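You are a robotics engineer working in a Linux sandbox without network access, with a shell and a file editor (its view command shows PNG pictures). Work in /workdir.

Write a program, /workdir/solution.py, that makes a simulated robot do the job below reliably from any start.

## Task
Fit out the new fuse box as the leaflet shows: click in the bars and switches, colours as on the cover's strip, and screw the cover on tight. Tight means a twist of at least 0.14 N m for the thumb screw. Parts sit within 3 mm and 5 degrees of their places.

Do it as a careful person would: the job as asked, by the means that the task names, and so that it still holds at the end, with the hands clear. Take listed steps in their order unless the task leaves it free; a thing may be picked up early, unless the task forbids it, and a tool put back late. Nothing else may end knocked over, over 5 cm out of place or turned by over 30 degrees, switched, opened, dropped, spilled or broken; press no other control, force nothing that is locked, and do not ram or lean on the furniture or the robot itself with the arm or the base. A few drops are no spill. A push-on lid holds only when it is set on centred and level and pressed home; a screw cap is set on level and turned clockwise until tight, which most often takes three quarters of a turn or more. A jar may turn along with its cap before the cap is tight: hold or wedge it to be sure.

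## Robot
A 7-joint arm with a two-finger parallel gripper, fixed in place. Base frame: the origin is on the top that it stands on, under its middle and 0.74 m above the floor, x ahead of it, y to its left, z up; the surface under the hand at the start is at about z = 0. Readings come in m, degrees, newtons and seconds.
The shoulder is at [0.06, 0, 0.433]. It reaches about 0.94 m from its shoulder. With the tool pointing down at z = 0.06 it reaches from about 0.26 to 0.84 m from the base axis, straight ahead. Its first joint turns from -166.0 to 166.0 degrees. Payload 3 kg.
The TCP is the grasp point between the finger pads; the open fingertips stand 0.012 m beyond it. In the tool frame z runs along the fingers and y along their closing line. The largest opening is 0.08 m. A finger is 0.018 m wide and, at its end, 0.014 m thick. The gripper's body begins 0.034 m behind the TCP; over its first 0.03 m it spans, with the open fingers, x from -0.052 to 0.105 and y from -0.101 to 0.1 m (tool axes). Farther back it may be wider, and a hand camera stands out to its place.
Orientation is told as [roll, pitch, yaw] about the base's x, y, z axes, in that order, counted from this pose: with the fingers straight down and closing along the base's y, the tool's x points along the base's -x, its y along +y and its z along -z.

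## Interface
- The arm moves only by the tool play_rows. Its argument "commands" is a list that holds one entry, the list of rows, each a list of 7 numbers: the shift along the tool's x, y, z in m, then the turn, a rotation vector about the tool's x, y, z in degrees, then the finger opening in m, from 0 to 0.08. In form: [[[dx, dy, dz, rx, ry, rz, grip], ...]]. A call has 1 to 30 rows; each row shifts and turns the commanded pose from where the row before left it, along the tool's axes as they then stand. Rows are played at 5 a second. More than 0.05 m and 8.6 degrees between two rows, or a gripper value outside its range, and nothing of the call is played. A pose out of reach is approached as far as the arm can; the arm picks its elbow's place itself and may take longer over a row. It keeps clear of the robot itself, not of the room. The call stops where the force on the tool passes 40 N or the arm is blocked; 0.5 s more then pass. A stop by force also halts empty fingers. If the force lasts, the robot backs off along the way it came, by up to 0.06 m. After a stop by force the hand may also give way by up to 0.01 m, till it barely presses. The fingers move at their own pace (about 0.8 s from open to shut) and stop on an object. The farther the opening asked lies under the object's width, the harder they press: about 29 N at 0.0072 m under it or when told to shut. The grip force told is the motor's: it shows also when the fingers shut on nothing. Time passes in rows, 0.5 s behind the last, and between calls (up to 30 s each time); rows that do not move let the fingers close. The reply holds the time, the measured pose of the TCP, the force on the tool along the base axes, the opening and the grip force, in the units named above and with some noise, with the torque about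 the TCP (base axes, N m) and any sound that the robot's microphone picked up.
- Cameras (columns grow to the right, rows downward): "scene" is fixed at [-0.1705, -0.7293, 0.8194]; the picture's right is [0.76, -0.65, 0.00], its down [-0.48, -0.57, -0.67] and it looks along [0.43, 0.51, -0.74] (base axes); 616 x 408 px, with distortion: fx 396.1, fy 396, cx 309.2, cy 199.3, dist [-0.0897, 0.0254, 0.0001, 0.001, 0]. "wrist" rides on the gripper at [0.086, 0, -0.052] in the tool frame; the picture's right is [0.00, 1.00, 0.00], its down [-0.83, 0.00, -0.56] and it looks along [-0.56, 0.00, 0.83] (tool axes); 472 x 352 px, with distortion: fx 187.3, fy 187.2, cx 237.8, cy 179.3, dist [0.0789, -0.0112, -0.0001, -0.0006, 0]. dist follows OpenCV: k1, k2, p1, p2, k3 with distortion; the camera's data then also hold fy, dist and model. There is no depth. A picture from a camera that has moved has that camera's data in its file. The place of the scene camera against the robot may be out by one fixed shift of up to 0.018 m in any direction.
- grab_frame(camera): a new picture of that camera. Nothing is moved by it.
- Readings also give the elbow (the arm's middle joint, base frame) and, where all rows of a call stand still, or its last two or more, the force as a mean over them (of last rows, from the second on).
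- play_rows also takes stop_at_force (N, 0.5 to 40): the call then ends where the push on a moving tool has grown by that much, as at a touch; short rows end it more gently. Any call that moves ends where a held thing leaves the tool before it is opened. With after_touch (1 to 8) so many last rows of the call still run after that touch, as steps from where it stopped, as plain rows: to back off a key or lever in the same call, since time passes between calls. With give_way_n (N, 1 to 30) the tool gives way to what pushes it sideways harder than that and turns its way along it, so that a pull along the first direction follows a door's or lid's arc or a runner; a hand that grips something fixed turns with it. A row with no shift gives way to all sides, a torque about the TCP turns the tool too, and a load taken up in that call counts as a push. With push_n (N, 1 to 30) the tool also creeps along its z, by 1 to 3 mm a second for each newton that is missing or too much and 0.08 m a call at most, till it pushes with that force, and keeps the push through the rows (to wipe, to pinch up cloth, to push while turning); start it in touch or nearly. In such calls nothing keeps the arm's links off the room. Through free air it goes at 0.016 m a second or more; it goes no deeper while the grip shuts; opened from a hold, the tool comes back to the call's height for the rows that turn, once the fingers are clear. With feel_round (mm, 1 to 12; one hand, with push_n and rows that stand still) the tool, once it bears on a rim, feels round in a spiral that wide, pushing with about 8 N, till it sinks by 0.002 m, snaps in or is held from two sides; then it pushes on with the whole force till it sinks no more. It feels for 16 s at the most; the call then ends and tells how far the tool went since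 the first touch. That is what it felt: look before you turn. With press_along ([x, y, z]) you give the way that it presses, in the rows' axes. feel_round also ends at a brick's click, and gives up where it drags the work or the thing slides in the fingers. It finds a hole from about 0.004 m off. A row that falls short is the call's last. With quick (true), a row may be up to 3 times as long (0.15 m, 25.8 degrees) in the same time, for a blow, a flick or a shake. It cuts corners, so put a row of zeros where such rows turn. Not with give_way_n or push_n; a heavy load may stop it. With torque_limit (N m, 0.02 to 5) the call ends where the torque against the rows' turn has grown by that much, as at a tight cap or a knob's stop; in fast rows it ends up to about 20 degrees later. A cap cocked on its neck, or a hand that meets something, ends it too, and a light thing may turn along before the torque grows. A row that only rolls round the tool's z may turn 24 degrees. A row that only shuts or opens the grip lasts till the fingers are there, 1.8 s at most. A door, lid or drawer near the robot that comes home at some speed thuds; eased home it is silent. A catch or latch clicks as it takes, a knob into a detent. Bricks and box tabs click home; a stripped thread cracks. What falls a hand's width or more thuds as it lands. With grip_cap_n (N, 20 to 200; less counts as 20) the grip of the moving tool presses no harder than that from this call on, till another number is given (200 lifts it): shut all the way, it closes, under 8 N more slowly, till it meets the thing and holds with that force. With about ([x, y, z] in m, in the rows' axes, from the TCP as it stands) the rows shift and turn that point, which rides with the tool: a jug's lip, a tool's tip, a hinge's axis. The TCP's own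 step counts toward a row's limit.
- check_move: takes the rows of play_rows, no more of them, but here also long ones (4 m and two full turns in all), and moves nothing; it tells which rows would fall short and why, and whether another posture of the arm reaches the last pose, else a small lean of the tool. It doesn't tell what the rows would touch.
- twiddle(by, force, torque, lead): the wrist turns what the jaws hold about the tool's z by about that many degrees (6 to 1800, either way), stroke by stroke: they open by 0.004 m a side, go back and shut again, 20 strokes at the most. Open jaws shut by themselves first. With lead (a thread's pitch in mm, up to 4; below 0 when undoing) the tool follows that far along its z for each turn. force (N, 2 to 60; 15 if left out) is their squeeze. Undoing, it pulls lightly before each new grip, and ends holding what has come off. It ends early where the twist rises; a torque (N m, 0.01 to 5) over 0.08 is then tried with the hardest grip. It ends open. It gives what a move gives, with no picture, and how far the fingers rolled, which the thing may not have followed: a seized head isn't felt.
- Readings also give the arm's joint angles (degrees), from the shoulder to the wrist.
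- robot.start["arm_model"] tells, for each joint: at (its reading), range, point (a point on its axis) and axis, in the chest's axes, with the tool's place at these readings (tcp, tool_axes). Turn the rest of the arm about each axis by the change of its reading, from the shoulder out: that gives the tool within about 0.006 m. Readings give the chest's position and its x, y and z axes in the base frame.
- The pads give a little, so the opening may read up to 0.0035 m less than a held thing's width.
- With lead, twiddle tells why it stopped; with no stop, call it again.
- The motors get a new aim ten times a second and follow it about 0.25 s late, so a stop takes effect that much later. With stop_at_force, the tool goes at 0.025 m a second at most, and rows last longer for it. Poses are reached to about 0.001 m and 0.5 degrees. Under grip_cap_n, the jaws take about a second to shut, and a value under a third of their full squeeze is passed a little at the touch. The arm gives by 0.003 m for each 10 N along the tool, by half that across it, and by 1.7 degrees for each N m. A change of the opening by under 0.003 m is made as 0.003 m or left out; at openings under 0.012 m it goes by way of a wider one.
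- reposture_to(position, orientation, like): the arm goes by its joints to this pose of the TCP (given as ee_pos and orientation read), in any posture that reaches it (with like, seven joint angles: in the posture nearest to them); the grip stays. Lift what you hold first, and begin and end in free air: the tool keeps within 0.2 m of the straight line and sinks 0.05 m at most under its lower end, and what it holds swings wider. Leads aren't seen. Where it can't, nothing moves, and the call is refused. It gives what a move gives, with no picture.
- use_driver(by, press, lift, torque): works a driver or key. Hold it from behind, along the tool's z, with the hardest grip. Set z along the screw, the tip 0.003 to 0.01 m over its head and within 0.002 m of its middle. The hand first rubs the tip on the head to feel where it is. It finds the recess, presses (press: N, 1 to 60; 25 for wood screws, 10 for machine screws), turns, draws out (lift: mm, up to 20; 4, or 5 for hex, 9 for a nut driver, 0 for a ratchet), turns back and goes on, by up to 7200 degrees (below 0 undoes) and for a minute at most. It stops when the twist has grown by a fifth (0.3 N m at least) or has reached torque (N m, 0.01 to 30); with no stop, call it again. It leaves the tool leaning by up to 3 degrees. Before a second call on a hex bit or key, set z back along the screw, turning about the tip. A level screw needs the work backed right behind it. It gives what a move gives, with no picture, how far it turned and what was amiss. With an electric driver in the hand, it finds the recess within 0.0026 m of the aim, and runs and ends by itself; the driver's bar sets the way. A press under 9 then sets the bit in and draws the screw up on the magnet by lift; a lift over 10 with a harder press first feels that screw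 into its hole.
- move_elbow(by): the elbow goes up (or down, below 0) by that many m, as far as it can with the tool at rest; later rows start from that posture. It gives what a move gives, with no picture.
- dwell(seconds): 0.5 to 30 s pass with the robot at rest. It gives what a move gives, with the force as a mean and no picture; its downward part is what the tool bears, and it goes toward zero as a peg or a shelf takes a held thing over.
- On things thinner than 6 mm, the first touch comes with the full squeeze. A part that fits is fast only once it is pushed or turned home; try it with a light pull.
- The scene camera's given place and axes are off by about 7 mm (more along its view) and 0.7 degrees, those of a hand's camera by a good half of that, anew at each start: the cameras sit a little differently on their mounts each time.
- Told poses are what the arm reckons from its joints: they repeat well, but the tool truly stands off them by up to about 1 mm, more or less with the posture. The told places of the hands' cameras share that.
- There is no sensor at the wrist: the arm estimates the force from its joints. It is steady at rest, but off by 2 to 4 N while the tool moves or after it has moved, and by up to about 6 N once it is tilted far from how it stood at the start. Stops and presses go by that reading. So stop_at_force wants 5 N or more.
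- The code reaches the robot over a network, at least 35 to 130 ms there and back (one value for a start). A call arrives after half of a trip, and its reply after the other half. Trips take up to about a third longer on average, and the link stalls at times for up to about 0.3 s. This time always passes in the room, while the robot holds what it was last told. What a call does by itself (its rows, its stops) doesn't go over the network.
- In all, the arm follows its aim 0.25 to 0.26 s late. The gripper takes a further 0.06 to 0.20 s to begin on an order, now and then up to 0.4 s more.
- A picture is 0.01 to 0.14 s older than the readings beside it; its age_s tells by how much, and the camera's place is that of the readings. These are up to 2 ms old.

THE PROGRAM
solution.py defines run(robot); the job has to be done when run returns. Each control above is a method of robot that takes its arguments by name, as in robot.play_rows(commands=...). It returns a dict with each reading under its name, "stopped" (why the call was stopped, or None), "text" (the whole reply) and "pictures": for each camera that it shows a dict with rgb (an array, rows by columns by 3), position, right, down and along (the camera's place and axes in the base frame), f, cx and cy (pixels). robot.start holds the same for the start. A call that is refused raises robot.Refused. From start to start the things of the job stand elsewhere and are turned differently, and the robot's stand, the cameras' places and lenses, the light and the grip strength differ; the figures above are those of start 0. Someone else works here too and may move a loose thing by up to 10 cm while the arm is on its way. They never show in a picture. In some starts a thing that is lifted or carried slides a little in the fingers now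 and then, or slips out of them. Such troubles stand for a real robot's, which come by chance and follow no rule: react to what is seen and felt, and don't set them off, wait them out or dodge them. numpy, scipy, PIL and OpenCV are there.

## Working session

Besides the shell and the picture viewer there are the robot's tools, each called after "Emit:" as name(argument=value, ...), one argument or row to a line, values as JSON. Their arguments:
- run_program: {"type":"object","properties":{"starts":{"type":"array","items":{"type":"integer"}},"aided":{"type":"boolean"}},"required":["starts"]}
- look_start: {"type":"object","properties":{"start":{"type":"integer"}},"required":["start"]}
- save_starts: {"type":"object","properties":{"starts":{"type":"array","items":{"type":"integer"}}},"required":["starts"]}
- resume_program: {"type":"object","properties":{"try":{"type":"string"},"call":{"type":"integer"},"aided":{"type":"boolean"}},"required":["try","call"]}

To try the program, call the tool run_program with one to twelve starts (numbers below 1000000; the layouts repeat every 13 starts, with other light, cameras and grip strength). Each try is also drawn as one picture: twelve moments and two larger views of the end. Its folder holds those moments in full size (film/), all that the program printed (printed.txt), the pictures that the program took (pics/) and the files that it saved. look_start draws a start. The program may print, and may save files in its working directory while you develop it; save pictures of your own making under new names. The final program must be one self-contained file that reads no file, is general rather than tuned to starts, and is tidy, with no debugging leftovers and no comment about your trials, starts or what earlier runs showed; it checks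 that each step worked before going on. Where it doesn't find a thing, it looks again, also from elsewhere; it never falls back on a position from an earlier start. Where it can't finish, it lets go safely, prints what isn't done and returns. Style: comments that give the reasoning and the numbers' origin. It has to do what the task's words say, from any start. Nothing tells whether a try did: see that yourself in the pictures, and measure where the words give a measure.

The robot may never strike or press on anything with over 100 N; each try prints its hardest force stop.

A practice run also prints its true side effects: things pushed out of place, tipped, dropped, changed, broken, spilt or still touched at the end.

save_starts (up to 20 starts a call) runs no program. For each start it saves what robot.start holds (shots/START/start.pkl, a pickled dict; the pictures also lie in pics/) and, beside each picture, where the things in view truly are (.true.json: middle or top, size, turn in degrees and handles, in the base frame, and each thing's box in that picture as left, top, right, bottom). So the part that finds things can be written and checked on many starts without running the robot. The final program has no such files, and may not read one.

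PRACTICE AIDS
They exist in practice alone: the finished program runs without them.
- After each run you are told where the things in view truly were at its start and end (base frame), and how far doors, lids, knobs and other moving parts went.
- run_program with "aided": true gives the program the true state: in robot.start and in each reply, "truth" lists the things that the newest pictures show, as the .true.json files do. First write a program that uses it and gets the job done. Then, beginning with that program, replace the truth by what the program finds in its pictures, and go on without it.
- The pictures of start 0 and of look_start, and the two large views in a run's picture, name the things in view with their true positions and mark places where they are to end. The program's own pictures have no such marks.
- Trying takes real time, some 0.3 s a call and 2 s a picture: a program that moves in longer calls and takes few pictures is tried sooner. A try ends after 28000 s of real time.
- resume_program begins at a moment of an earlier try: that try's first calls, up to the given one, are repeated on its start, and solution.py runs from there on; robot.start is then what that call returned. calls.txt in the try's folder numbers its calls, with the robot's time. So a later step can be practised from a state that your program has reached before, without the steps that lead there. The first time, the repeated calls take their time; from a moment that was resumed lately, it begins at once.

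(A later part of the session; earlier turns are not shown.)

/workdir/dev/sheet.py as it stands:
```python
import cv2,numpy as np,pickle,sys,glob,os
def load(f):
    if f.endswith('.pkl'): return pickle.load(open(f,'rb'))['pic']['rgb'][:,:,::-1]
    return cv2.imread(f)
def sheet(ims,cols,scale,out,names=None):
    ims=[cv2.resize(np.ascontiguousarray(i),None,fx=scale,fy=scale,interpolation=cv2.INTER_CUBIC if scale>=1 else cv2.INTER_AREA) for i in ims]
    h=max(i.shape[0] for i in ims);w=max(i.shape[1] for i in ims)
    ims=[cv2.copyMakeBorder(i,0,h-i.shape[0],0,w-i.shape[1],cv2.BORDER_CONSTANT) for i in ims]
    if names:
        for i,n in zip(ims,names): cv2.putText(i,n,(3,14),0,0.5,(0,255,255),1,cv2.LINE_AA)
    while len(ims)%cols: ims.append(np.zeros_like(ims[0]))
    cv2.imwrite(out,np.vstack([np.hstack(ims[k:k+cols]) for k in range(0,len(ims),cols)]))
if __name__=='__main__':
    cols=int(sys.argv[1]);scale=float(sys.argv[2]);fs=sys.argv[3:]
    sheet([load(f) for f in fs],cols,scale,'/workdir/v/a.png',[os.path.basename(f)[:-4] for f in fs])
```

```bash
cd /workdir; cat dev/mk.py; cat dev/hook.py; sed -n 85,130p dev/lib.py
```

```text
"""mk.py [final] | [stop=N] [state=runs/X/sNN.pkl] [extra=file]"""
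import sys,glob,pickle,os
os.chdir('/workdir')
o=dict(a.split('=') for a in sys.argv[1:] if '=' in a)
s=''.join(open(f).read() for f in sorted(glob.glob('src/[0a-z]_*.py')))
if 'final' not in sys.argv:
    if 'extra' in o: s+='\n'+open(o['extra']).read()
    st=None;k=0
    if 'state' in o:
        d=pickle.load(open(o['state'],'rb'))
        if 'pic' in d:
            d=d['state'];f=[f for f in sorted(glob.glob(os.path.dirname(o['state'])+'/s[0-9]*.pkl')) if pickle.load(open(f,'rb'))['call']<=d['call']][-1];e=pickle.load(open(f,'rb'));d['table']=e['table'];o['state']=f
            d['things']=[(*t[:3],min((u for u in e['things'] if u[0]==t[0]),key=lambda u:abs(u[2]-t[2]).sum())[3],t[4]) for t in d['things']]
        st=pickle.dumps(d);k=int(o['state'][-6:-4]);print('resume at call',d['call'],'step',k)
    s+=f'\nSTOP_AFTER={o.get("stop",99)}\nSKIP_TO={k}\nSTATE={st!r}\n'+open('dev/hook.py').read()
if 'drop' in o:
    s+=f"\nDROP_P={o['drop']};DROP_SEED={o.get('seed',0)};DROP_EARLY={o.get('early',.45)};DROP_LATE={o.get('late',20)};DROP_KINDS={o.get('kinds','bar,busbar,switch,breaker,screw').split(',')};SKIP_STEPS={o.get('skip','tighten').split(',')}\n"+open('dev/drops.py').read()
open('solution.py','w').write(s);compile(s,'solution.py','exec')

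# ================= development hook =================
import pickle,time,traceback,sys
np.set_printoptions(precision=1,suppress=True,linewidth=200)
_LOG=open('log.txt','w');_D=[0];_X=[0];_N=[0];_P=[0];_J=[None];_T0=time.process_time()
def log(*a): print(f'{_N[0]:4d} '+' '*_D[0],*a,file=_LOG,flush=True)
def _f(x):
    if isinstance(x,Thing): return f'{x.name}@{twist(x.pose).round(1)}'
    if isinstance(x,np.ndarray): return str(twist(x).round(1)) if x.shape==(4,4) else str(x.round(1))
    if isinstance(x,(list,tuple)): return '['+','.join(_f(v) for v in x[:3])+']'
    if isinstance(x,float): return f'{x:.2f}'
    return '' if callable(x) or hasattr(x,'__next__') or isinstance(x,(Photo,dict)) else str(x)
def _wrap(cls,name,after=None):
    f=getattr(cls,name)
    def g(self,*a,**k):
        log(name,*map(_f,a));_D[0]+=1
        try:
            r=f(self,*a,**k)
            if after: after(self,r,*a)
            return r
        except (Trouble,Stuck) as t:
            if not hasattr(t,'told'): t.told=1;log('TROUBLE',t)
            raise
        finally: _D[0]-=1
    setattr(cls,name,g)
def _state(job):
    return dict(things=[(t.name,t.shape.prisms,t.pose,t.colours,t.lost) for t in job.bench.things],wanted=job.bench.wanted,fix=job.eye.fix,mount=job.eye.mount,
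      table=job.table and (job.table.grid,job.table.mask),slots=job.slots,done=job.done,call=_N[0],aim=job.arm.aim,pose=job.arm.pose,grip=job.arm.grip,
      held=job.held and job.bench.things.index(job.held),hold=job.grip and tuple(job.grip))
def _restore(job,s):
    job.bench.things=[]
    for n,p,T,c,l in s['things']:
        t=Thing(n,Shape(p),T);t.colours,t.lost=c,l;job.bench.things.append(t)
    back=next((l.pose for l in job.bench.named('leaflet')),job.bench.box.pose@shift(y=220));job.bench.fixtures=[STAND,Thing('wall',WALL,upright(*back[:2,3],yaw_of(back)))]
    job.bench.wanted=s['wanted'];job.eye.fix=s['fix'];job.eye.mount=s['mount'];job.eye.calibrated=True;job.slots=s['slots'];job.done=s['done']
    job.table=Table.__new__(Table);job.table.grid,job.table.mask=s['table'];job.table.taken=[];job.arm.grip=s['grip']
    job.held=None if s['held'] is None else job.bench.things[s['held']];job.grip=s['hold'] and Grip(*s['hold'])
class _Spy:
    def __init__(s,r): s.r=r;s.start=r.start;s.Refused=r.Refused
    def __getattr__(s,n):
        def g(**k):
            try: r=getattr(s.r,n)(**k)
            except s.Refused as e: log('REFUSED',n,str(e)[:200]);raise
            _N[0]+=1
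            if n=='reposture_to' and not r['stopped']: log('untwist',_J[0].arm.reply['joint angles'],'->',r['joint angles']);return r
            o={a:b for a,b in k.items() if a not in('commands','press_along')}
            if n=='grab_frame':
                _P[0]+=1
                if _J[0].table: pickle.dump(dict(pic=dict(r['pictures']['wrist']),pose=_J[0].arm.pose,width=_J[0].arm.width,state={**_state(_J[0]),'table':None,'things':[(*t[:3],[],t[4]) for t in _state(_J[0])['things']]}),open(f'p{_N[0]:04d}.pkl','wb'))
                else: pickle.dump(dict(pic=dict(r['pictures']['wrist']),pose=_J[0].arm.pose,width=_J[0].arm.width),open(f'p{_N[0]:04d}.pkl','wb'))
                log('photo')
            elif n=='check_move':
                if 'fall short' in r['text']: log('CHECK',r['text'][:260].replace('\n',' '))
            elif o or r['stopped'] or r.get('heard') or n!='play_rows':
                log('>',n[:7],o,np.array(r['ee_pos'])*1000,'F',r['ft_force'],'w',round(r['width']*1000,1),'STOP '+str(r['stopped'])[:110] if r['stopped'] else '','HEARD '+str(r['heard']) if r.get('heard') else '',' | '.join(l for l in r['text'].split('\n') if not l.startswith(('joint','mean f','stops so','clock','ee_pos','ft_force','width','elbow','chest','heard','stopped','grasp_f'))) if n in('twiddle','reposture_to') or 'feel_round' in k or 'torque_limit' in k else '')
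            return r
        return g
def _things(job,*_):
    log('fix',_f(job.eye.fix),'cpu',round(time.process_time()-_T0))
    for t in job.bench.things: log(_f(t),min(('blue','black','green','yellow','orange','red','purple'),key=lambda c:hue_cost(t.colours,c)) if t.colours else '')
_wrap(Job,'survey',_things)
for _n in 'pick_out nudge shift_cover complete set_aside drag put_down make_way fit_bar fit_switch fit_cover bring fit_screw'.split():
    if hasattr(Job,_n): _wrap(Job,_n)
_wrap(Job,'find_again',lambda j,r,t:log('found',_f(t)))
_wrap(Job,'read_cover',lambda j,r:log(j.slots and [s[0] for s in j.slots]))
_wrap(Job,'place_box',lambda j,r:log('merit',round(box_merit(j.bench.box.pose,j.bench.tall)),_f(j.bench.box)))
_wrap(Job,'grasp',lambda j,r,*a:log('NO REACH') if not r else log('grip',_f(j.grip.pose@FINGERS_DOWN),'w',round(j.arm.width,1),'q',j.arm.reply['joint angles']))
_wrap(Job,'push_home',lambda j,r,*a:log('clicked' if r else 'NO CLICK',j.held and _f(inverse(j.bench.box.pose)@j.held.pose)))
_wrap(Job,'tighten',lambda j,r,*a:(j.rise(),j.photo(),log('tight',r,j.arm.reply['joint angles'])))
_fit=fit;_last=[]
def fit(things,*a,**k):
    r=_fit(things,*a,**k);_last.append((round(float(r[0][0]),2),int(r[1][0])));return r
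_pin=pin_down
def pin_down(g,ph,o):
    r=_pin(g,ph,o);log('pin',len(g),g[0].middle,'->',(g[0].at(r[1]).middle,r[1][2,:3].round(2).tolist(),round(r[0],1)),'cpu',round(time.process_time()-_T0));return r
_refresh=Bench.refresh
def _r(self,t,ph):
    T=t.pose;_last.clear();r=_refresh(self,t,ph);d=apart(T,t.pose)
    if r is False or d[0]>2 or d[1]>2 or t.name=='box': log('refresh',t.name,r,_last,'moved',twist(inverse(T)@t.pose).round(1))
    return r
Bench.refresh=_r
_mh=Job.measure_hold
def _m(self,ph):
    T=self.grip.pose;_last.clear();r=_mh(self,ph);log('hold',r,[s for s,_ in _last][:8],_f(self.grip.pose@FINGERS_DOWN));return r
Job.measure_hold=_m
_op=Arm.open
def _o(self,w):
    r=_op(self,w)
    if w==0: log('shut',round(self.width,1))
    return r
Arm.open=_o
_play=Arm.play
def _p(self,poses,**o):
    r=_play(self,poses,**o)
    if not r and not self.reply['stopped'] and 'push_n' not in o: log('SHORT',_f(poses[-1]),_f(self.pose),self.reply['joint angles'],self.reply['text'][:200].replace('\n',' '))
    return r
Arm.play=_p
_persist=Job.persist;_K=[-1]
def _ps(self,action,*a):
    _K[0]+=1;pickle.dump(_state(self),open(f's{_K[0]:02d}.pkl','wb'));log('=== step',_K[0],'clock',self.arm.reply['clock'],'cpu',round(time.process_time()-_T0))
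    if _K[0]>STOP_AFTER: raise Stuck('dev stop')
    if _K[0]>=SKIP_TO: _persist(self,action,*a)
Job.persist=_ps
_init=Job.__init__
def _i(self,robot):
    _init(self,robot);_J[0]=self
    if STATE: s=pickle.loads(STATE);_restore(self,s);_N[0]=s['call']+_X[0]
Job.__init__=_i
_run=run
def run(robot):
    spy=_Spy(robot)
    if STATE:
        Job.survey=lambda s:True
        if 'wrist' not in robot.start.get('pictures',{}): spy.start={**robot.start,'pictures':robot.grab_frame(camera='wrist')['pictures']};_X[0]=1
    try: _run(spy)
    except Exception: log(traceback.format_exc());print(traceback.format_exc()[-600:])
    log('END photos',_P[0],'cpu',round(time.process_time()-_T0),'clock',_J[0].arm.reply['clock'])
_sits=Job.sits
def _s(self,t,seat):
    r=_sits(self,t,seat);h=self.bench.box.pose@seat;top=(0,0,t.shape.high[2]);log('SITS',r,t.name,_last[-1],(carry(inverse(h)@t.pose,top)-top).round(1));return r
Job.sits=_s
            t.shape=sh;h=[]
            for ph in phs:
                o=Outline(ph,t,oth,spacing=2)
                if not len(o.points): continue
                o.match(rad);m,a,_=o.equations();idx=[key[tuple(a_.round(4))+tuple(t_.round(2))] for a_,t_ in zip(o.points,o.tangents)]
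                R=np.zeros((len(m),n+6*len(obs)));R[:,:n]=np.einsum('ij,ijk->ik',a[:,:3],D[idx]);R[:,n+6*j:n+6*j+6]=a
                rows.append(R);W.append(o.weights);M.append(m);h+=list((o.found&(abs(o.offsets)<1))[o.strong])
            hit.append(np.mean(h) if h else 0)
        R=np.concatenate(rows);W=np.concatenate(W);M=np.concatenate(M);K=np.r_[np.full(n,1/sig**2),np.concatenate([1/np.array(o[3],float)**2 for o in obs])];x0=np.r_[p-p0,st.ravel()];d=np.zeros(len(K))
        for _ in range(5):
            w=W/(1+((M+R@d)/max(.4,rad/4))**2);A=R.T@(R*w[:,None])+np.diag(K);d=-np.linalg.solve(A,R.T@(w*M)+K*x0)
        p+=d[:n];st+=d[n:].reshape(-1,6)
        for o,hm,s in zip(obs,homes,st): o[0].pose=hm@untwist(s)
    sd=np.sqrt(np.diag(np.linalg.inv(A)));shapefit.p=p
    print(' '.join(f'{k}={v:.2f}({s:.2f})' for k,v,s in zip(names,p,sd)));print('hit',np.round(hit,2));return st
def sstate(f):
    s=pickle.load(open(f,'rb'));tb=Table.__new__(Table);tb.grid,tb.mask=s['table'];b=Bench()
    for n,p,T,c,l in s['things']:
        t=Thing(n,Shape(p),T);t.lost=l;t.colours=c;b.things.append(t)
    return b,tb
def pic(run,n):
    j=json.load(open(f'/workdir/runs/{run}/pics/{n:03d}_wrist.json'));j['rgb']=cv2.imread(f'/workdir/runs/{run}/pics/{n:03d}_wrist.png')[:,:,::-1].copy();return j
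def picphoto(run,n,eye,opening=0):
    j=pic(run,n);p=Photo(j,eye,(camera_pose(j)@inverse(eye.mount))[:3,3],opening);p.name=str(n);return p
def picnums(run): return [int(os.path.basename(f)[:3]) for f in sorted(glob.glob(f'/workdir/runs/{run}/pics/*_wrist.json'))][1:]
def laststate(run,k=None):
    f=sorted(glob.glob(f'/workdir/runs/{run}/s[0-9]*.pkl'));s=pickle.load(open(f[-1] if k is None else f[k],'rb'))
    eye=Eye(s['mount']);eye.fix=s['fix'];eye.calibrated=True;b=Bench();b.wanted=s['wanted']
    for n,p,T,c,l in s['things']:
        t=Thing(n,Shape(p),T);t.lost=l;t.colours=c;b.things.append(t)
    back=next((l.pose for l in b.named('leaflet')),b.box.pose@shift(y=220));b.fixtures=[STAND,Thing('wall',WALL,upright(*back[:2,3],yaw_of(back)))]
    tb=Table.__new__(Table);tb.grid,tb.mask=s['table'];tb.taken=[]
    return eye,b,tb
```

```bash
cd /workdir; cat src/c_vision.py | sed -n 1,120p; sed -n 1,50p src/e_bench.py; sed -n 110,289p src/e_bench.py
```

```text
# ------------------------------------------------------------------ pictures

class Eye:
    """What all wrist pictures share: the camera's told mount and the correction found for it."""

    def __init__(self, mount):
        self.mount, self.fix, self.calibrated = mount, np.eye(4), False


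def camera_pose(picture):
    pose = shift(*np.array(picture['position']) * 1000)
    pose[:3, :3] = Rotation.from_matrix(np.array([picture[k] for k in ('right', 'down', 'along')]).T).as_matrix()
    return pose


class Photo:
    """A wrist picture, scaled so that white is about 1 in each colour."""

    def __init__(self, picture, eye, tcp, opening):
        # The camera's told place strays from the tool's by up to 1 mm with the posture. Moves count from
        # the tool's, so that is used, with the camera's axes, which are told more finely.
        self.eye, self.tool = eye, camera_pose(picture) @ inverse(eye.mount)
        self.tool[:3, 3] = tcp
        self.focal = np.array([picture['f'], picture.get('fy', picture['f'])])
        self.centre = np.array([picture['cx'], picture['cy']])
        self.lens = np.array(picture.get('dist', np.zeros(5)))[:4]
        # Drawn a little too large, the fingers also cover the blur round their outline.
        self.fingers = Thing('fingers', finger_shape(round(opening), 1.2), self.tool)
        rgb = np.asarray(picture['rgb'], np.float32)
        self.size = np.array(rgb.shape[1::-1])
        # The fingers and the kit are white, so the brightest unclipped pixels give the light's colour.
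        pixels = cv2.blur(rgb, (3, 3))[::2, ::2].reshape(-1, 3)
        darkest = np.where(pixels.max(1) < 250, pixels.min(1), 0)
        self.image = rgb / np.median(pixels[darkest >= np.percentile(darkest, 96)], 0).clip(1)

    @property
    def pose(self):
        return self.tool @ self.eye.mount @ self.eye.fix

    def project(self, points):
        local = carry(inverse(self.pose), points)
        x, y = (local[..., k] / np.maximum(local[..., 2], 1e-3) for k in (0, 1))
        r2 = np.minimum(x * x + y * y, 4)
        k1, k2, p1, p2 = self.lens
        radial = 1 + k1 * r2 + k2 * r2 * r2
        return self.centre + self.focal * np.stack([x * radial + 2 * p1 * x * y + p2 * (r2 + 2 * x * x),
                                                    y * radial + 2 * p2 * x * y + p1 * (r2 + 2 * y * y)], -1)

    def inside(self, pixels, border=3):
        return ((pixels > border) & (pixels < self.size - 1 - border)).all(-1)

    def free_of(self, things):
        """A mask of the pixels that neither the fingers nor these things cover."""
        mask = np.ones(self.image.shape[:2], np.float32)
        for thing in (self.fingers, *things):
            for corners in thing.shape.corners:
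                points = carry(thing.pose, corners)
                ahead = carry(inverse(self.pose), points)[:, 2] > 5
                if ahead.sum() > 2:
                    pixels = self.project(points[ahead]).clip(-3000, 3000)
                    cv2.fillConvexPoly(mask, cv2.convexHull(np.round(pixels).astype(np.int32)), 0)
        return mask

    def sample(self, pixels, image=None):
        pixels = pixels.astype(np.float32)
        return cv2.remap(self.image if image is None else image, pixels[..., 0], pixels[..., 1],
                         cv2.INTER_CUBIC, borderMode=cv2.BORDER_REPLICATE)


def hue(rgb):
    """Colours with their brightness taken out."""
    level = rgb.mean(-1, keepdims=True).clip(0)
    return (rgb - level) / (level + .12)


def render(origin, rays, things):
    """Distance, expected colour, surface normal and index of the thing (-1: the table) along each ray."""
    depth = origin[2] / np.maximum(-rays[:, 2], 1e-3) + 5
    colour, normal = np.tile(TONES['table'], (len(rays), 1)), np.tile((0., 0., 1.), (len(rays), 1))
    which = np.full(len(rays), -1)
    for index, thing in enumerate(things):
        offset = thing.middle - origin
        close = np.nonzero(offset @ offset - np.maximum(rays @ offset, 0) ** 2 < thing.shape.radius ** 2 + 1)[0]
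        if len(close):
            reach, plane = thing.shape.trace(carry(inverse(thing.pose), origin), rays[close] @ thing.pose[:3, :3])
            nearer = reach < depth[close]
            hit, plane = close[nearer], plane[nearer]
            depth[hit], which[hit] = reach[nearer], index
            normal[hit] = thing.shape.normals[plane] @ thing.pose[:3, :3].T
            # The light comes from above: sides show about 70 % as bright as tops.
            colour[hit] = thing.shape.tones[plane] * (.7 + .3 * normal[hit, 2:].clip(0))
    return depth, colour, normal, which


class Outline:
    """The edge points of a thing that a photo should show, and how the colour changes across each."""

    def __init__(self, photo, thing, others, spacing=3.0):
        self.photo, self.thing = photo, thing
        shape, origin = thing.shape, photo.pose[:3, 3]
        points, tangents = carry(thing.pose, shape.points), shape.tangents @ thing.pose[:3, :3].T
        pixels = photo.project(points)
        stretch = np.linalg.norm(photo.project(points + tangents) - pixels, axis=1)
        stride = np.maximum(1, np.round(spacing / shape.step / np.maximum(stretch, .05)))
        keep = np.nonzero(photo.inside(pixels, 5) & (shape.ranks % stride == 0) & (stretch > .1))[0]
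        points, tangents = points[keep], tangents[keep]
        reach = np.linalg.norm(points - origin, axis=1)
        rays = unit(points - origin)
        # One ray to the edge itself and one most of a pixel to either side of it.
        across = unit(np.cross(rays, tangents))
        aside = across * .7 / photo.focal[0]
        depth, colour, normal, which = (part.reshape(3, len(keep), *part.shape[1:]) for part in render(
            origin, unit(np.concatenate([rays, rays - aside, rays + aside])), [thing, photo.fingers, *others]))
        change = colour[2] - colour[1]
        plain = (abs(change).max(1) < .05) & ((normal[1] * normal[2]).sum(1) > .8) & (abs(depth[1] - depth[2]) < 4 + reach / 80)
        blocked = (depth[0] < reach - .8) | ((which != 0) & (depth < reach)).any(0) | (which == 1).any(0)
        good = ~plain & ~blocked & (which[1:] == 0).any(0)
        self.points, self.tangents = shape.points[keep[good]], shape.tangents[keep[good]]
        # A shadow keeps the hue but can outweigh a small step in brightness.
        step = np.log(colour[2].mean(1) / colour[1].mean(1))[:, None]
# ------------------------------------------------------------------ what lies on the bench

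NARROW, WIDE, SCREW, RACK = 'breaker', 'wide switch', 'thumb screw', 'screw rack'
# The leaflet's list of parts: colour and width in modules of each switch.
SWITCHES = [('red', 2), ('purple', 2), ('green', 1), ('yellow', 1), ('orange', 1), *[('black', 1)] * 2, *[('blue', 1)] * 3]
# One model for each kind of thing, as it stands at the start, and how many the kit has.
MODELS = {model.name: model for model in (
    Thing('box', box_shape(), np.eye(4)), Thing('cover', cover_shape(), np.eye(4)),
    Thing('leaflet', leaflet_shape(), turn(x=60)), Thing(RACK, rack_shape(), np.eye(4)),
    Thing('neutral bar', bar_shape('blue'), np.eye(4)), Thing('earth bar', bar_shape('green'), np.eye(4)),
    Thing('busbar', busbar_shape(), np.eye(4)), Thing(WIDE, breaker_shape(2), np.eye(4)),
    Thing(NARROW, breaker_shape(1), np.eye(4)), Thing(SCREW, screw_shape(), np.eye(4)))}
KIT = {**dict.fromkeys(MODELS, 1), WIDE: 2, NARROW: 8, SCREW: 0}
RACK_HOLES = [shift(x, 0, 8) for x in (-25, 25)]
# How a part can come to rest on the table.
RESTS = {**dict.fromkeys((NARROW, WIDE, *BAR_SEATS), [np.eye(4), turn(y=90), turn(y=-90), turn(x=90), turn(x=-90), turn(y=180)]),
         SCREW: [turn(y=90), turn(y=180)], 'cover': [np.eye(4)]}
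# How a switch can lean on its neighbour.
LEANS = [turn(y=angle) for angle in (45, -45, 135, -135)] + [turn(x=45), turn(x=-45)]


def resting(model, tumble):
    """The model tumbled over, with its middle above the origin and its lowest point on the table."""
    tumbled = model.at(tumble)
    return model.at(shift(*-tumbled.middle[:2], -tumbled.bounds[0][2]) @ tumble)


def settled(thing):
    """The same for the way that the thing would come to rest from its present slant."""
    rest = max(RESTS[thing.name], key=lambda tumble: tumble[2, :3] @ thing.pose[2, :3])
    return resting(thing, turn(z=yaw_of(thing.pose @ inverse(rest))) @ rest)


def evidence(share, count):
    """Above 1 for a real thing; clutter matches up to half of a model's edges."""
    return (share - .46) * math.sqrt(min(count, 100))


def in_view(thing, photos, others):
    """The share of a thing (of the leaflet: of its lower half) that at least one of the photos has a free view of."""
    points = carry(thing.pose, thing.shape.points[::7])
    points, seen = points[points[:, 2] < 140], False
    for photo in photos:
        rays = points - photo.pose[:3, 3]
        depth = render(photo.pose[:3, 3], unit(rays), others)[0]
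        seen |= photo.inside(photo.project(points), 12) & (depth > np.linalg.norm(rays, axis=1))
    return seen.mean()


def candidates(model, photos, others, centre, reach, most=6):

def glimpses(thing, photo, others, centre, reach):
    """Poses in which a photo may show a fallen part, on the table, on top of something or leaning, the likeliest first."""
    found, leans = [], [(lean, 0) for lean in LEANS if thing.name in (NARROW, WIDE)]
    for tumble, height in [*itertools.product(RESTS[thing.name], (0, 20, 40)), *leans]:
        model = thing.at(shift(z=height) @ resting(thing, tumble).pose)
        hiding = [other for other in others if not height or other.name not in ('box', 'cover', RACK)]
        for _, pose in Finder(model, [photo], hiding).search(centre, reach)[:3]:
            for flip in (0, 180) if thing.name not in BAR_SEATS and tumble[2, 2] > .9 else (0,):
                seen = thing.at(pose @ turn(z=flip))
                found.append((fit_freely(seen, [photo], others), seen))
    if np.linalg.norm((thing.middle - centre)[:2]) < reach:
        # Often it has only dropped back, and may be half hidden among its neighbours.
        for point in square_grid(thing.middle, 1, 14, 0).reshape(-1, 3):
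            seen = thing.at(shift(*point) @ settled(thing).pose)
            found.append((fit_freely(seen, [photo], others), seen))
    return [seen for strength, seen in sorted(found, key=lambda pair: -pair[0]) if strength > .6]


def pin_down(guesses, photos, others):
    """Credit and pose of the best fit of a fallen part to photos from several sides."""
    def attempt(seen):
        return fit_freely(seen, photos, others), seen

    strength, best = max(map(attempt, guesses), key=lambda pair: pair[0])
    for _ in range(3):
        middle = shift(*best.middle)
        jolts = [best.at(middle @ untwist(six) @ inverse(middle) @ best.pose)
                 for step in (8, -8) for six in np.diag([1, 1, 1, 2, 2, 2]) * step]
        before, (strength, best) = strength, max((strength, best), *map(attempt, jolts), key=lambda pair: pair[0])
        if strength < before + .2:
            break
    # Most parts end flat on the table, and knowing that makes the fit more exact.
    flat = best.at(shift(*best.middle[:2]) @ settled(best).pose)
    fit([flat], photos, others)
    flat_strength = credit(flat, photos, others)
    return (flat_strength, flat.pose) if flat_strength > strength - .4 else (strength, best.pose)


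class Bench:
    """The loose things that have been found, kept up to date from wrist photos.

    A part that has been fitted becomes part of the box's shape."""

    def __init__(self):
        self.things, self.wanted, self.fixtures = [], dict(KIT), [STAND]

    def named(self, *names):
        return [thing for thing in self.things if thing.name in names]

    @property
    def box(self):
        return self.named('box')[0]

    @property
    def tall(self):
        """What reaches into the height of travel."""
        return self.fixtures + self.named('leaflet') + [bar for bar in self.named('busbar') if abs(bar.pose[2, 0]) > .9]

    def but(self, *things):
        return [thing for thing in self.fixtures + self.things if thing not in things and not thing.lost]

    def missing(self, names=KIT):
        return [name for name in names if len(self.named(name)) < self.wanted[name]]

    def discover(self, names, photos, centre=(400, 0), reach=700):
        """Add what the photos show of the kinds still missing, the surest first."""
        found = [pair for name in self.missing(names) for pair in candidates(
            MODELS[name], photos, self.but(), centre, reach, 4 + 5 * (self.wanted[name] - len(self.named(name))))]
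        for strength, thing in sorted(found, key=lambda pair: -pair[0]):
            if self.missing([thing.name]) and not any(overlap(thing, other) for other in self.but()):
                thing.doubtful = strength < 2.5
                # A bar looks the same from both ends; as it is laid out, it points the way that the box does.
                if thing.name in BAR_SEATS and thing.pose[:3, 0] @ self.box.pose[:3, 0] < 0:
                    thing.pose = thing.pose @ turn(z=180)
                self.things.append(thing)
                self.note_colour(thing, photos)
                if thing.colours or thing.name == 'busbar':
                    self.refresh(thing, photos)

    def note_colour(self, thing, photos):
        """A switch's model takes on the colour seen; with a wrong one its two ends would be confused."""
        if thing.name in (NARROW, WIDE):
            modules = 1 + (thing.name == WIDE)
            thing.colours += colours_of(MODELS[thing.name].at(thing.pose), 'paint', photos, self.but(thing))
            if thing.colours:
                thing.shape = breaker_shape(modules, min((colour for colour, width in SWITCHES if width == modules),
                                                         key=lambda colour: hue_cost(thing.colours, colour)))

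    def refresh(self, thing, photos):
        """Fit a thing anew. True if it is seen, False if it is gone, None if the photos can't tell."""
        def attempt(start):
            moved = thing.at(thing.pose @ start)
            (share,), (count,) = fit([moved], photos, self.but(thing), (5, 5, .02, .02, .02, 4), (8, 5, 3, 2, 2))
            return share, count, moved.pose

        share, count, pose = first = attempt(np.eye(4))
        if thing.name in (NARROW, WIDE) and thing.pose[2, 2] > .9:
            share, count, pose = max(first, attempt(turn(z=180)), key=lambda one: one[0])
        elif thing.name == 'busbar':
            # One pin farther along, all but a ninth of it fits just as well.
            share, count, pose = next((one for x in (-MODULE, MODULE) if (one := attempt(shift(x)))[0] > share + .07), first)
        elif thing.name in ('box', 'cover') and share < .8:
            # Their long edges fit nearly as well when they have moved lengthwise, so only a clear gain counts.
            others = (attempt(shift(x)) for x in (-9, 9, -18, 18))
            share, count, pose = next((one for one in others if one[0] > max(.8, share + .12)), first)
        # Where a thing is expected, less will do than in a search.
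        if evidence(share + .15, count) > 1:
            thing.pose = pose
            self.note_colour(thing, photos)
            return True
        return False if count > 30 and share < .33 else None

    def join(self, thing, pose):
        self.things.remove(thing)
        self.wanted[thing.name] -= 1
        self.box.shape = self.box.shape.joined(thing.shape, pose)


class Table:
    """Where a thing may be set down: among the things that stand on the table, and on like wood near them."""
    CELL = 10

    def __init__(self, things, photos):
        self.grid = square_grid((350, 0), 80, self.CELL, 0)
        feet = np.concatenate([carry(thing.pose, thing.shape.vertices) for thing in things])
        among = cv2.fillConvexPoly(np.zeros(self.grid.shape[:2], np.uint8), cv2.convexHull(self.cells(feet[feet[:, 2] < 20])), 1)
        views, votes = np.zeros((2, *among.shape))
        hues = [shade(photo.sample(photo.project(self.grid), cv2.blur(photo.image, (3, 3))))[..., 1:] for photo in photos]
        seen = [photo.inside(photo.project(self.grid)) & (photo.sample(photo.project(self.grid), photo.free_of([STAND, *things])) > .9)
                for photo in photos]
        wood = np.median(np.concatenate([hue[mask & (among > 0)] for hue, mask in zip(hues, seen)]), 0)
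        for hue, mask in zip(hues, seen):
            views += mask
            votes += mask & (np.linalg.norm(hue - wood, axis=-1) < .5 * np.linalg.norm(wood))
        bare = cv2.medianBlur(np.uint8((votes > .6 * views) | among), 5) & cv2.dilate(among, np.ones((41, 41)))
        for thing in things:
            if thing.name == 'leaflet':
                # It stands at the back, where a wall may be near.
                bare[(self.grid - thing.pose[:3, 3]) @ unit(thing.pose[:3, 1] * (1, 1, 0)) > 60] = 0
        self.mask = cv2.erode(bare, np.ones((3, 3)))
        # Spots that seemed free until a part was lowered on to something there.
        self.taken = []

    def cells(self, points):
        return np.round((points[:, :2] - self.grid[0, 0, :2]) / self.CELL).astype(np.int32).clip(0, len(self.grid) - 1)

    def overhang(self, things):
        """How far these things reach out beyond the table, where other furniture may stand."""
        columns, rows = self.cells(np.concatenate([carry(thing.pose, thing.shape.vertices) for thing in things])).T
        return self.CELL * cv2.distanceTransform(1 - self.mask, cv2.DIST_L2, 3)[rows, columns].max()

    def bears(self, thing, share=.7):
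        """Whether the thing, shrunk about its middle to this share of its size, lies over the table."""
        columns, rows = self.cells(thing.middle + (carry(thing.pose, thing.shape.vertices) - thing.middle) * share).T
        return self.mask[rows, columns].all()


def read_strip(cover, photos, others):
    """The switches' colours and places along the rail, as the cover's strip shows them."""
    colours = [colour for colour, modules in SWITCHES for _ in range(modules)]
    places = (np.arange(len(colours)) - (len(colours) - 1) / 2) * MODULE
    costs = []
    for x in places:
        patch = Thing('patch', Shape([label(x - 6.5, x + 6.5, STRIP_Y - 2.5, STRIP_Y + 2.5, COVER_TOP, 'paint')]), cover.pose)
        samples = colours_of(patch, 'paint', photos, others)
        if not samples:
            return None
        costs.append([hue_cost(samples, colour) for colour in colours])
    order = [colours[k] for k in linear_sum_assignment(costs)[1]]
    slots = []
    while order:
        colour, modules = order[0], dict(SWITCHES)[order[0]]
        if order[:modules] != [colour] * modules:
            return None
        slots.append((colour, modules, places[:modules].mean()))
        order, places = order[modules:], places[modules:]
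    return slots
```

```bash
cd /workdir; cat src/g_hands.py
```

```text
# ------------------------------------------------------------------ looking, gripping, moving

# How far a held thing may be off in the fingers. The pads set it square; as a rule it keeps the height
# and the slant that it stood with, but it can slide down, or swing about their line.
STEADY, SLID, SWUNG = (1.5, 1, .1, .1, .05, .5), (1.5, 1, 2.5, .1, .05, .5), (1.5, 1, 2.5, .1, 2, .5)


class Worker:
    """The arm, its camera and what they know of the bench."""

    def __init__(self, robot):
        self.arm, self.bench, self.table = Arm(robot), Bench(), None
        self.eye = Eye(inverse(self.arm.pose) @ camera_pose(robot.start['pictures']['wrist']))
        # The thing in the fingers, and how it is held.
        self.held = self.grip = None

    # ---------------------------------------------------------- moving

    @property
    def load(self):
        return self.held.at(inverse(self.grip.pose)) if self.held else None

    def holds(self, grip):
        """Whether the opening is that of the grip; the pads give by up to 3.5 mm."""
        return max(grip.width - 3.8, .5) < self.arm.width < grip.width + np.clip(.6 * grip.width, 1.6, 3.6)

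    def check_hold(self):
        """Keep track of the held thing."""
        if self.held:
            self.held.pose = self.arm.pose @ self.load.pose
            if not self.holds(self.grip):
                thing = self.held
                self.arm.play([self.arm.aim] * 4)
                # Fingers that don't shut in that time still hold it, by other faces.
                thing.lost, self.held = True, thing if self.arm.width > .5 else None
                thing.pose = shift(z=-lowest([thing])) @ thing.pose
                self.grip = self.grip._replace(width=self.arm.width, opening=min(self.arm.width + 14, 80))
                raise Trouble(f'the {thing.name} has slipped')

    def move(self, goal, step=45.0, **options):
        reached = self.arm.go(goal, step, **options)
        self.check_hold()
        return reached

    def feel_to(self, goal):
        """Go slowly and stop at a touch; the force reading is up to 4 N off while the arm moves."""
        return self.move(goal, 4.0, stop_at_force=9)

    def touch(self, goal):
        """Put the fingertips on something up to 5 mm under the goal. Hard on hard jolts, so that part is gone at 5 mm/s."""
        if self.feel_to(goal):
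            self.move(shift(z=-5) @ goal, 1.0, stop_at_force=7)

    def travel(self, goal, opening=None, then=()):
        """Go to a pose over the top of everything. False if that or what follows is out of reach."""
        arm = self.arm
        legs = route(arm.aim, goal, self.grip.width if self.held else opening, self.load,
                     [thing for thing in self.bench.tall if thing is not self.held])
        for leg in legs or ():
            if not self.held:
                arm.grip = float(opening)
            if leg is legs[-1] and not arm.can(leg + list(then)):
                return False
            reached = arm.play(leg)
            self.check_hold()
            if not reached:
                self.rise()
            # At the goal there may be little room, so only a wrist that has flipped is put right there.
            arm.untwist(50 if leg is legs[-1] else 15)
            self.check_hold()
            if not reached:
                raise Trouble('the arm was stopped on its way')
        return bool(legs)

    def rise(self, height=CLEAR_Z):
        """Go up until all is clear, also a busbar that stands on end."""
        tops = [bar.bounds[1][2] + 8 for bar in self.bench.named('busbar') if bar is not self.held]
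        self.move(raised(self.arm.aim, self.arm.width, self.load, max([height, *tops])), 20.0)

    # ---------------------------------------------------------- looking

    def photo(self):
        arm = self.arm
        return Photo(arm.robot.grab_frame(camera='wrist')['pictures']['wrist'], self.eye, arm.pose[:3, 3], arm.width)

    def look_at(self, point, spin=0.0, distance=280.0):
        """A photo of a point from about this distance, or None."""
        outward = unit((point - SHOULDER) * (1, 1, 0))
        tool = tool_pose(0, 0, 0, math.degrees(math.atan2(outward[1], outward[0])) + spin)
        # Aim with the upper half of the picture; the fingers hide some of the lower.
        ray = (tool @ self.eye.mount)[:3, :3] @ unit(np.array((0, -.15, 1)))
        tool[:3, 3] = point - distance * ray - carry(tool, self.eye.mount[:3, 3])
        for out, up in sorted(itertools.product(range(-300, 301, 30), (0, 60, 120)), key=lambda step: math.hypot(*step)):
            goal = off_mast(shift(*outward[:2] * out, up) @ tool)
            if ease(goal) > 20 and room(hand(goal, 0), self.bench.tall) > 25 and self.travel(goal, 0):
                return self.photo()
        return None

    def views(self, centre, reach, distance=280.0):
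        """Photos that cover the table round centre, the nearest first, each with the point that it is aimed at."""
        points = square_grid(centre, 6, .75 * distance, 0).reshape(-1, 3)
        offsets = np.linalg.norm(points - points[len(points) // 2], axis=1)
        for count, index in enumerate(np.argsort(offsets, kind='stable')):
            point = points[index]
            wanted = not count or (self.table.bears(MODELS[SCREW].at(shift(*point))) if self.table else point[0] > -100)
            if offsets[index] <= reach and wanted and 150 < np.linalg.norm((point - SHOULDER)[:2]) < 950:
                if photo := self.look_at(point, 90.0 * (count % 2), distance):
                    yield point, photo

    def survey(self):
        """Find the kit, and how the camera truly sits on the hand."""
        arm, bench, photos = self.arm, self.bench, []
        arm.grip = 0.0
        # Steep and slanting views in turn, all from higher than the leaflet stands.
        ring = [from_polar([azimuth, 380, 330, 0, 5, 0] if k % 2 else [azimuth, 420, 340, 0, 25, 0])
                for k, azimuth in enumerate(range(-70, 99, 21))]
        for pose in ring if to_polar(arm.pose)[0] < 14 else ring[::-1]:
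            arm.play(arc(arm.aim, pose))
            photos.append(self.photo())
        bench.discover(['box'], photos)
        for point, photo in self.views((400, 0), 450, 480.0) if bench.missing(['box']) else ():
            photos.append(photo)
            bench.discover(['box'], photos[-3:], point, 300)
            if not bench.missing(['box']):
                break
        if bench.missing(['box']):
            raise Trouble('the box is nowhere to be seen')
        fit(bench.things, photos, [STAND], radii=(8, 5, 3, 2, 2, 2), calibrate=True)
        self.eye.calibrated = True
        bench.discover(['cover'], photos, bench.box.middle, 480)
        # The leaflet leans behind the box. Anywhere else, the room's long edges could pass for it.
        behind = carry(bench.box.pose, (0, 260, 0))
        bench.discover(['leaflet'], photos, behind, 220)
        # Only views with the hand turned tell a shift of the camera from a shift of the box.
        for spin, distance in ((90, 230), (170, 280), (90, 300), (-70, 260)):
            if photo := self.look_at(bench.box.middle, spin, distance + 150 * bool(bench.missing(['leaflet']))):
                photos.append(photo)
                fit(bench.named('box', 'cover'), photos, bench.tall, radii=(9, 6, 4, 3, 2, 2), calibrate=True)
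                bench.discover(['leaflet'], photos, behind, 220)
        for leaflet in bench.named('leaflet'):
            bench.refresh(leaflet, photos)
        back = next((leaflet.pose for leaflet in bench.named('leaflet')), bench.box.pose @ shift(y=220))
        bench.fixtures = [STAND, Thing('wall', WALL, upright(*back[:2, 3], yaw_of(back)))]
        names = [name for name in KIT if name != 'leaflet']
        bench.discover(names, photos, bench.box.middle, 620)
        self.confirm()
        self.table = Table(bench.things, photos)
        self.complete(names, photos)
        self.table = Table(bench.things, photos)
        bench.things += [MODELS[SCREW].at(rack.pose @ hole) for rack in bench.named(RACK) for hole in RACK_HOLES]
        return True

    def shows_again(self, thing):
        """Clutter can pass for a part in one view, so a doubtful find has to show in another."""
        photos = (self.look_at(thing.middle, spin, 240) for spin in (45, 135))
        return any(photo and self.bench.refresh(thing, [photo]) for photo in photos)

    def confirm(self):
        for thing in [thing for thing in self.bench.things if thing.doubtful]:
            if not self.shows_again(thing):
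                self.bench.things.remove(thing)
            thing.doubtful = False

    def complete(self, names, photos=None):
        """Look closer, all over the table, for the things of these kinds that are still missing."""
        bench, photos = self.bench, [] if photos is None else photos
        for point, photo in self.views(bench.box.middle, 650) if bench.missing(names) else ():
            photos.append(photo)
            bench.discover(names, photos[-1:] + photos[-3:-1], point, 190)
            self.confirm()
            if not bench.missing(names):
                break

    def pick_out(self, thing, photo, centre, enough):
        """Follow up what a photo seems to show of a fallen part from two more sides. Returns the best credit and its pose."""
        # It may have knocked its neighbours aside.
        self.check_round(thing.at(shift(*centre)), [photo])
        guesses = [guess for guess in glimpses(thing, photo, self.bench.but(thing), centre, 170) if self.table.bears(guess, 0)]
        best = 0, None
        for _ in range(2):
            if guesses and best[0] <= enough:
                place, others = guesses[0].middle, self.bench.but(thing)
                near = [guess for guess in guesses if np.linalg.norm(guess.middle - place) < 45]
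                guesses = [guess for guess in guesses if guess not in near]
                closer = [one for spin in (60, 150) if (one := self.look_at(place, spin, 180 + thing.shape.radius))]
                near = near[:4] + [guess for one in closer for guess in glimpses(thing, one, others, place, 40)[:4]]
                if closer:
                    best = max(best, pin_down(near, [photo, *closer], others), key=lambda pair: pair[0])
        return best

    def find_again(self, thing):
        """Search for a thing that is not where it was: round its old place first, then ever farther.

        Returns the last photo."""
        bench, old, thing.lost = self.bench, thing.middle * (1, 1, 0), True
        if thing.name == SCREW:
            # A screw stands only in its rack, which may have been moved with it.
            rack = bench.named(RACK)[0]
            photo = self.find_again(rack)
            for hole in RACK_HOLES:
                seen = thing.at(rack.pose @ hole)
                if room([seen], bench.but(rack, thing), 1) > 0 and bench.refresh(seen, [photo]):
                    thing.pose, thing.lost = seen.pose, False
                    return photo
        distance = 380.0 if thing.shape.radius > 120 else 280.0
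        sides = ((old, photo) for spin in (90, 170) if (photo := self.look_at(old, spin, distance)))
        # A real part earns a credit of 3 or more, the small screw of 2. Less will do only as the search drags on.
        best, enough = (0, None), 2 if thing.name == SCREW else 3
        for point, photo in itertools.chain(self.views(old, 0, distance), sides, self.views(old, 1300, distance),
                                            self.views(old, 300, .7 * distance)):
            if thing.name in ('box', 'cover', RACK):
                found = candidates(thing.at(np.eye(4)), [photo], bench.but(thing, *bench.named(SCREW)), point, 170, 3)
                best = next(((math.inf, seen.pose) for strength, seen in found
                             if self.table.bears(seen, 0) and (strength > 2.5 or self.shows_again(seen))), best)
            if best[0] <= enough and thing.name in RESTS:
                best = max(best, self.pick_out(thing, photo, point, enough), key=lambda pair: pair[0])
            if best[0] > enough:
                # Several lost parts of one kind may be taken for each other.
                twins = [other for other in bench.named(thing.name) if other.lost]
                for other in twins if len(twins) > 1 else ():
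                    other.colours = []
                thing.pose, thing.lost, thing.fresh = best[1], False, True
                bench.note_colour(thing, [photo])
                return photo
            enough = max(enough - .15, 1.5)
        raise Stuck(f'the {thing.name} is nowhere to be seen')

    def check_round(self, thing, photos):
        """Measure a thing's neighbours anew; those that have gone are marked as lost."""
        for other in self.bench.but(thing, self.held, *self.bench.tall):
            if gap(other, thing, 121) < 120:
                other.lost = self.bench.refresh(other, photos) is False

    # ---------------------------------------------------------- gripping

    def grasp(self, thing, grips, then=lambda grip: (), suits=lambda: True):
        """Take a thing by the first of the grips that the arm can do, with what is to follow. False if there is none."""
        arm = self.arm
        for grip in itertools.islice(grips, 8):
            tool = thing.pose @ grip.pose @ grip.skew
            if self.travel(above(thing, tool, grip.opening), grip.opening, [tool, *then(grip)]):
                break
            thing.snags.append(tool)
        else:
            return False
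        photos = [self.photo()]
        seen = self.bench.refresh(thing, photos)
        thing.lost = seen is False or not (seen or thing.fresh)
        self.check_round(thing, photos)
        planned, tool, thing.fresh = tool, thing.pose @ grip.pose @ grip.skew, False
        if thing.lost or not suits() or max(apart(planned, tool)) > 12 or leeway(thing, grip, self.bench.but(thing), False) < 0:
            raise Trouble(f'the {thing.name} is not as it seemed')
        self.move(above(thing, tool, grip.opening))
        if not (self.feel_to(tool) and arm.open(0) and self.holds(grip)):
            arm.open(grip.opening)
            thing.snags.append(tool)
            thing.lost = True
            raise Trouble(f'the fingers do not get round the {thing.name}')
        self.held, self.grip = thing, Grip(grip.pose @ inverse(tool) @ arm.pose, grip.width, grip.opening)
        return True

    def measure_hold(self, photo):
        """See how the held thing really sits between the fingers. False if the photo doesn't tell."""
        def attempt(pose, slack, doubt=0.0):
            seen = self.held.at(photo.tool @ pose)
            (share,), _ = fit([seen], [photo], self.bench.but(self.held), slack, (8, 5, 3, 2, 2), frame=photo.tool)
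            return share - doubt, inverse(photo.tool) @ seen.pose

        known = self.load.pose
        tries = [attempt(shift(z=slid) @ known, SLID, .01 * slid) for slid in (0, 4, 8)]
        tries += [attempt(turn(y=swung) @ known, SWUNG, .1) for swung in (6, -6)]
        if self.held.name in (NARROW, WIDE) and known[2, 2] < -.9:
            tries.append(attempt(known @ turn(z=180), SLID, .15))
        if max(share for share, _ in tries) < .6:
            tries += [attempt(turn(y=swung) @ shift(z=slid) @ known, SWUNG, .15) for swung in range(-54, 55, 12) for slid in (0, 8)]
        share, pose = max(tries, key=lambda one: one[0])
        if share > .45:
            # One photo tells the range only to 1 %, which would show as a sideways error, too.
            if abs(pose[2, 3] - known[2, 3]) < 2 and apart(pose, known)[1] < 3:
                pose = attempt(known, STEADY)[1]
            self.held.pose, self.grip = photo.tool @ pose, self.grip._replace(pose=inverse(pose))
        return share > .45

    def release(self, opening):
        thing, self.held = self.held, None
        self.arm.open(opening)
        self.move(above(thing, self.arm.aim, opening), 20.0)

    def put_down(self, placed):
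        """Stand the held thing on the table as placed shows it. False if that is out of reach."""
        thing, planned = self.held, placed.pose @ self.grip.pose
        if not self.travel(raised(planned, self.grip.width, self.load), then=[planned]):
            return False
        sure, tool = self.measure_hold(self.photo()), placed.pose @ self.grip.pose
        if apart(planned, tool)[1] > 12:
            raise Trouble(f'the {thing.name} has swung in the fingers')
        self.move(raised(tool, self.grip.width, self.load))
        self.feel_to(shift(z=-1.5 if sure else -8) @ tool)
        if sure and thing.pose[2, 3] - placed.pose[2, 3] > 6:
            self.table.taken.append(placed)
            raise Trouble(f'something is in the way of the {thing.name}')
        thing.pose, thing.lost = placed.pose, thing.lost or not sure or thing.name == SCREW
        self.release(self.grip.opening)
        return True

    def let_go(self):
        """Lift the hand clear, and leave anything held on a free spot: at rest if possible, else as it hangs."""
        self.rise()
        if thing := self.held:
            others = self.bench.but(thing)
            for posture in settled(thing), resting(thing, thing.pose):
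                spots = (placed for placed in free_spots(posture, thing.middle, (0, 45, -45, 90, -90), others, self.table)
                         if leeway(placed, self.grip, others) > 5)
                if any(map(self.put_down, itertools.islice(spots, 0, 30, 5))):
                    return
            self.feel_to(shift(z=-lowest([thing]) - 1.5) @ self.arm.aim)
            self.release(self.grip.opening)

    def set_aside(self, thing, seat, keep_out=()):
        """Carry a part to a free spot from which it can be fitted. False if there is no way."""
        for grips, placed in carries(thing, seat, self.bench.but(thing), keep_out, self.table, self.bench.tall):
            def then(grip):
                up, over = (raised(one.pose @ grip.pose, grip.width, thing.at(inverse(grip.pose))) for one in (thing, placed))
                return [up, *arc(up, over), placed.pose @ grip.pose]

            if self.grasp(thing, grips, then):
                return self.put_down(placed)
        return False

    def nudge(self, thing):
        """Slide a part that no grip can get at. The pads have more hold on it than the table has."""
        arm, thing.lost, thing.snags = self.arm, True, []
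        for tool, leg in nudges(thing, self.bench.but(thing), self.table):
            if self.travel(above(thing, tool, 0), 0, [tool, shift(*leg) @ tool]):
                self.touch(tool)
                arm.press(7)
                arm.press(7, min(30, round(np.linalg.norm(leg) / 4)), leg)
                thing.pose = shift(*leg) @ thing.pose
                return

    def drag(self, thing, leg):
        """Slide a large thing over the table and see where it ends."""
        grips = drag_grips(thing, leg, self.bench.but(thing), self.table)
        if not self.grasp(thing, grips, lambda grip: [shift(*leg) @ thing.pose @ grip.pose]):
            raise Trouble(f'no grip on the {thing.name} is within reach')
        # The arm sags under a sideways pull and would press the heavy box on to the table, so that is eased up a little.
        # It then takes some 13 N to move; twice that means it has met something.
        lift = 4 * (thing.name == 'box')
        self.move(shift(z=lift) @ self.arm.aim)
        self.move(shift(*leg) @ self.arm.aim, 10.0, stop_at_force=30)
        self.move(shift(z=-thing.pose[2, 3].clip(0, lift)) @ self.arm.aim)
        self.release(self.grip.opening)
        self.find_again(thing)
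```

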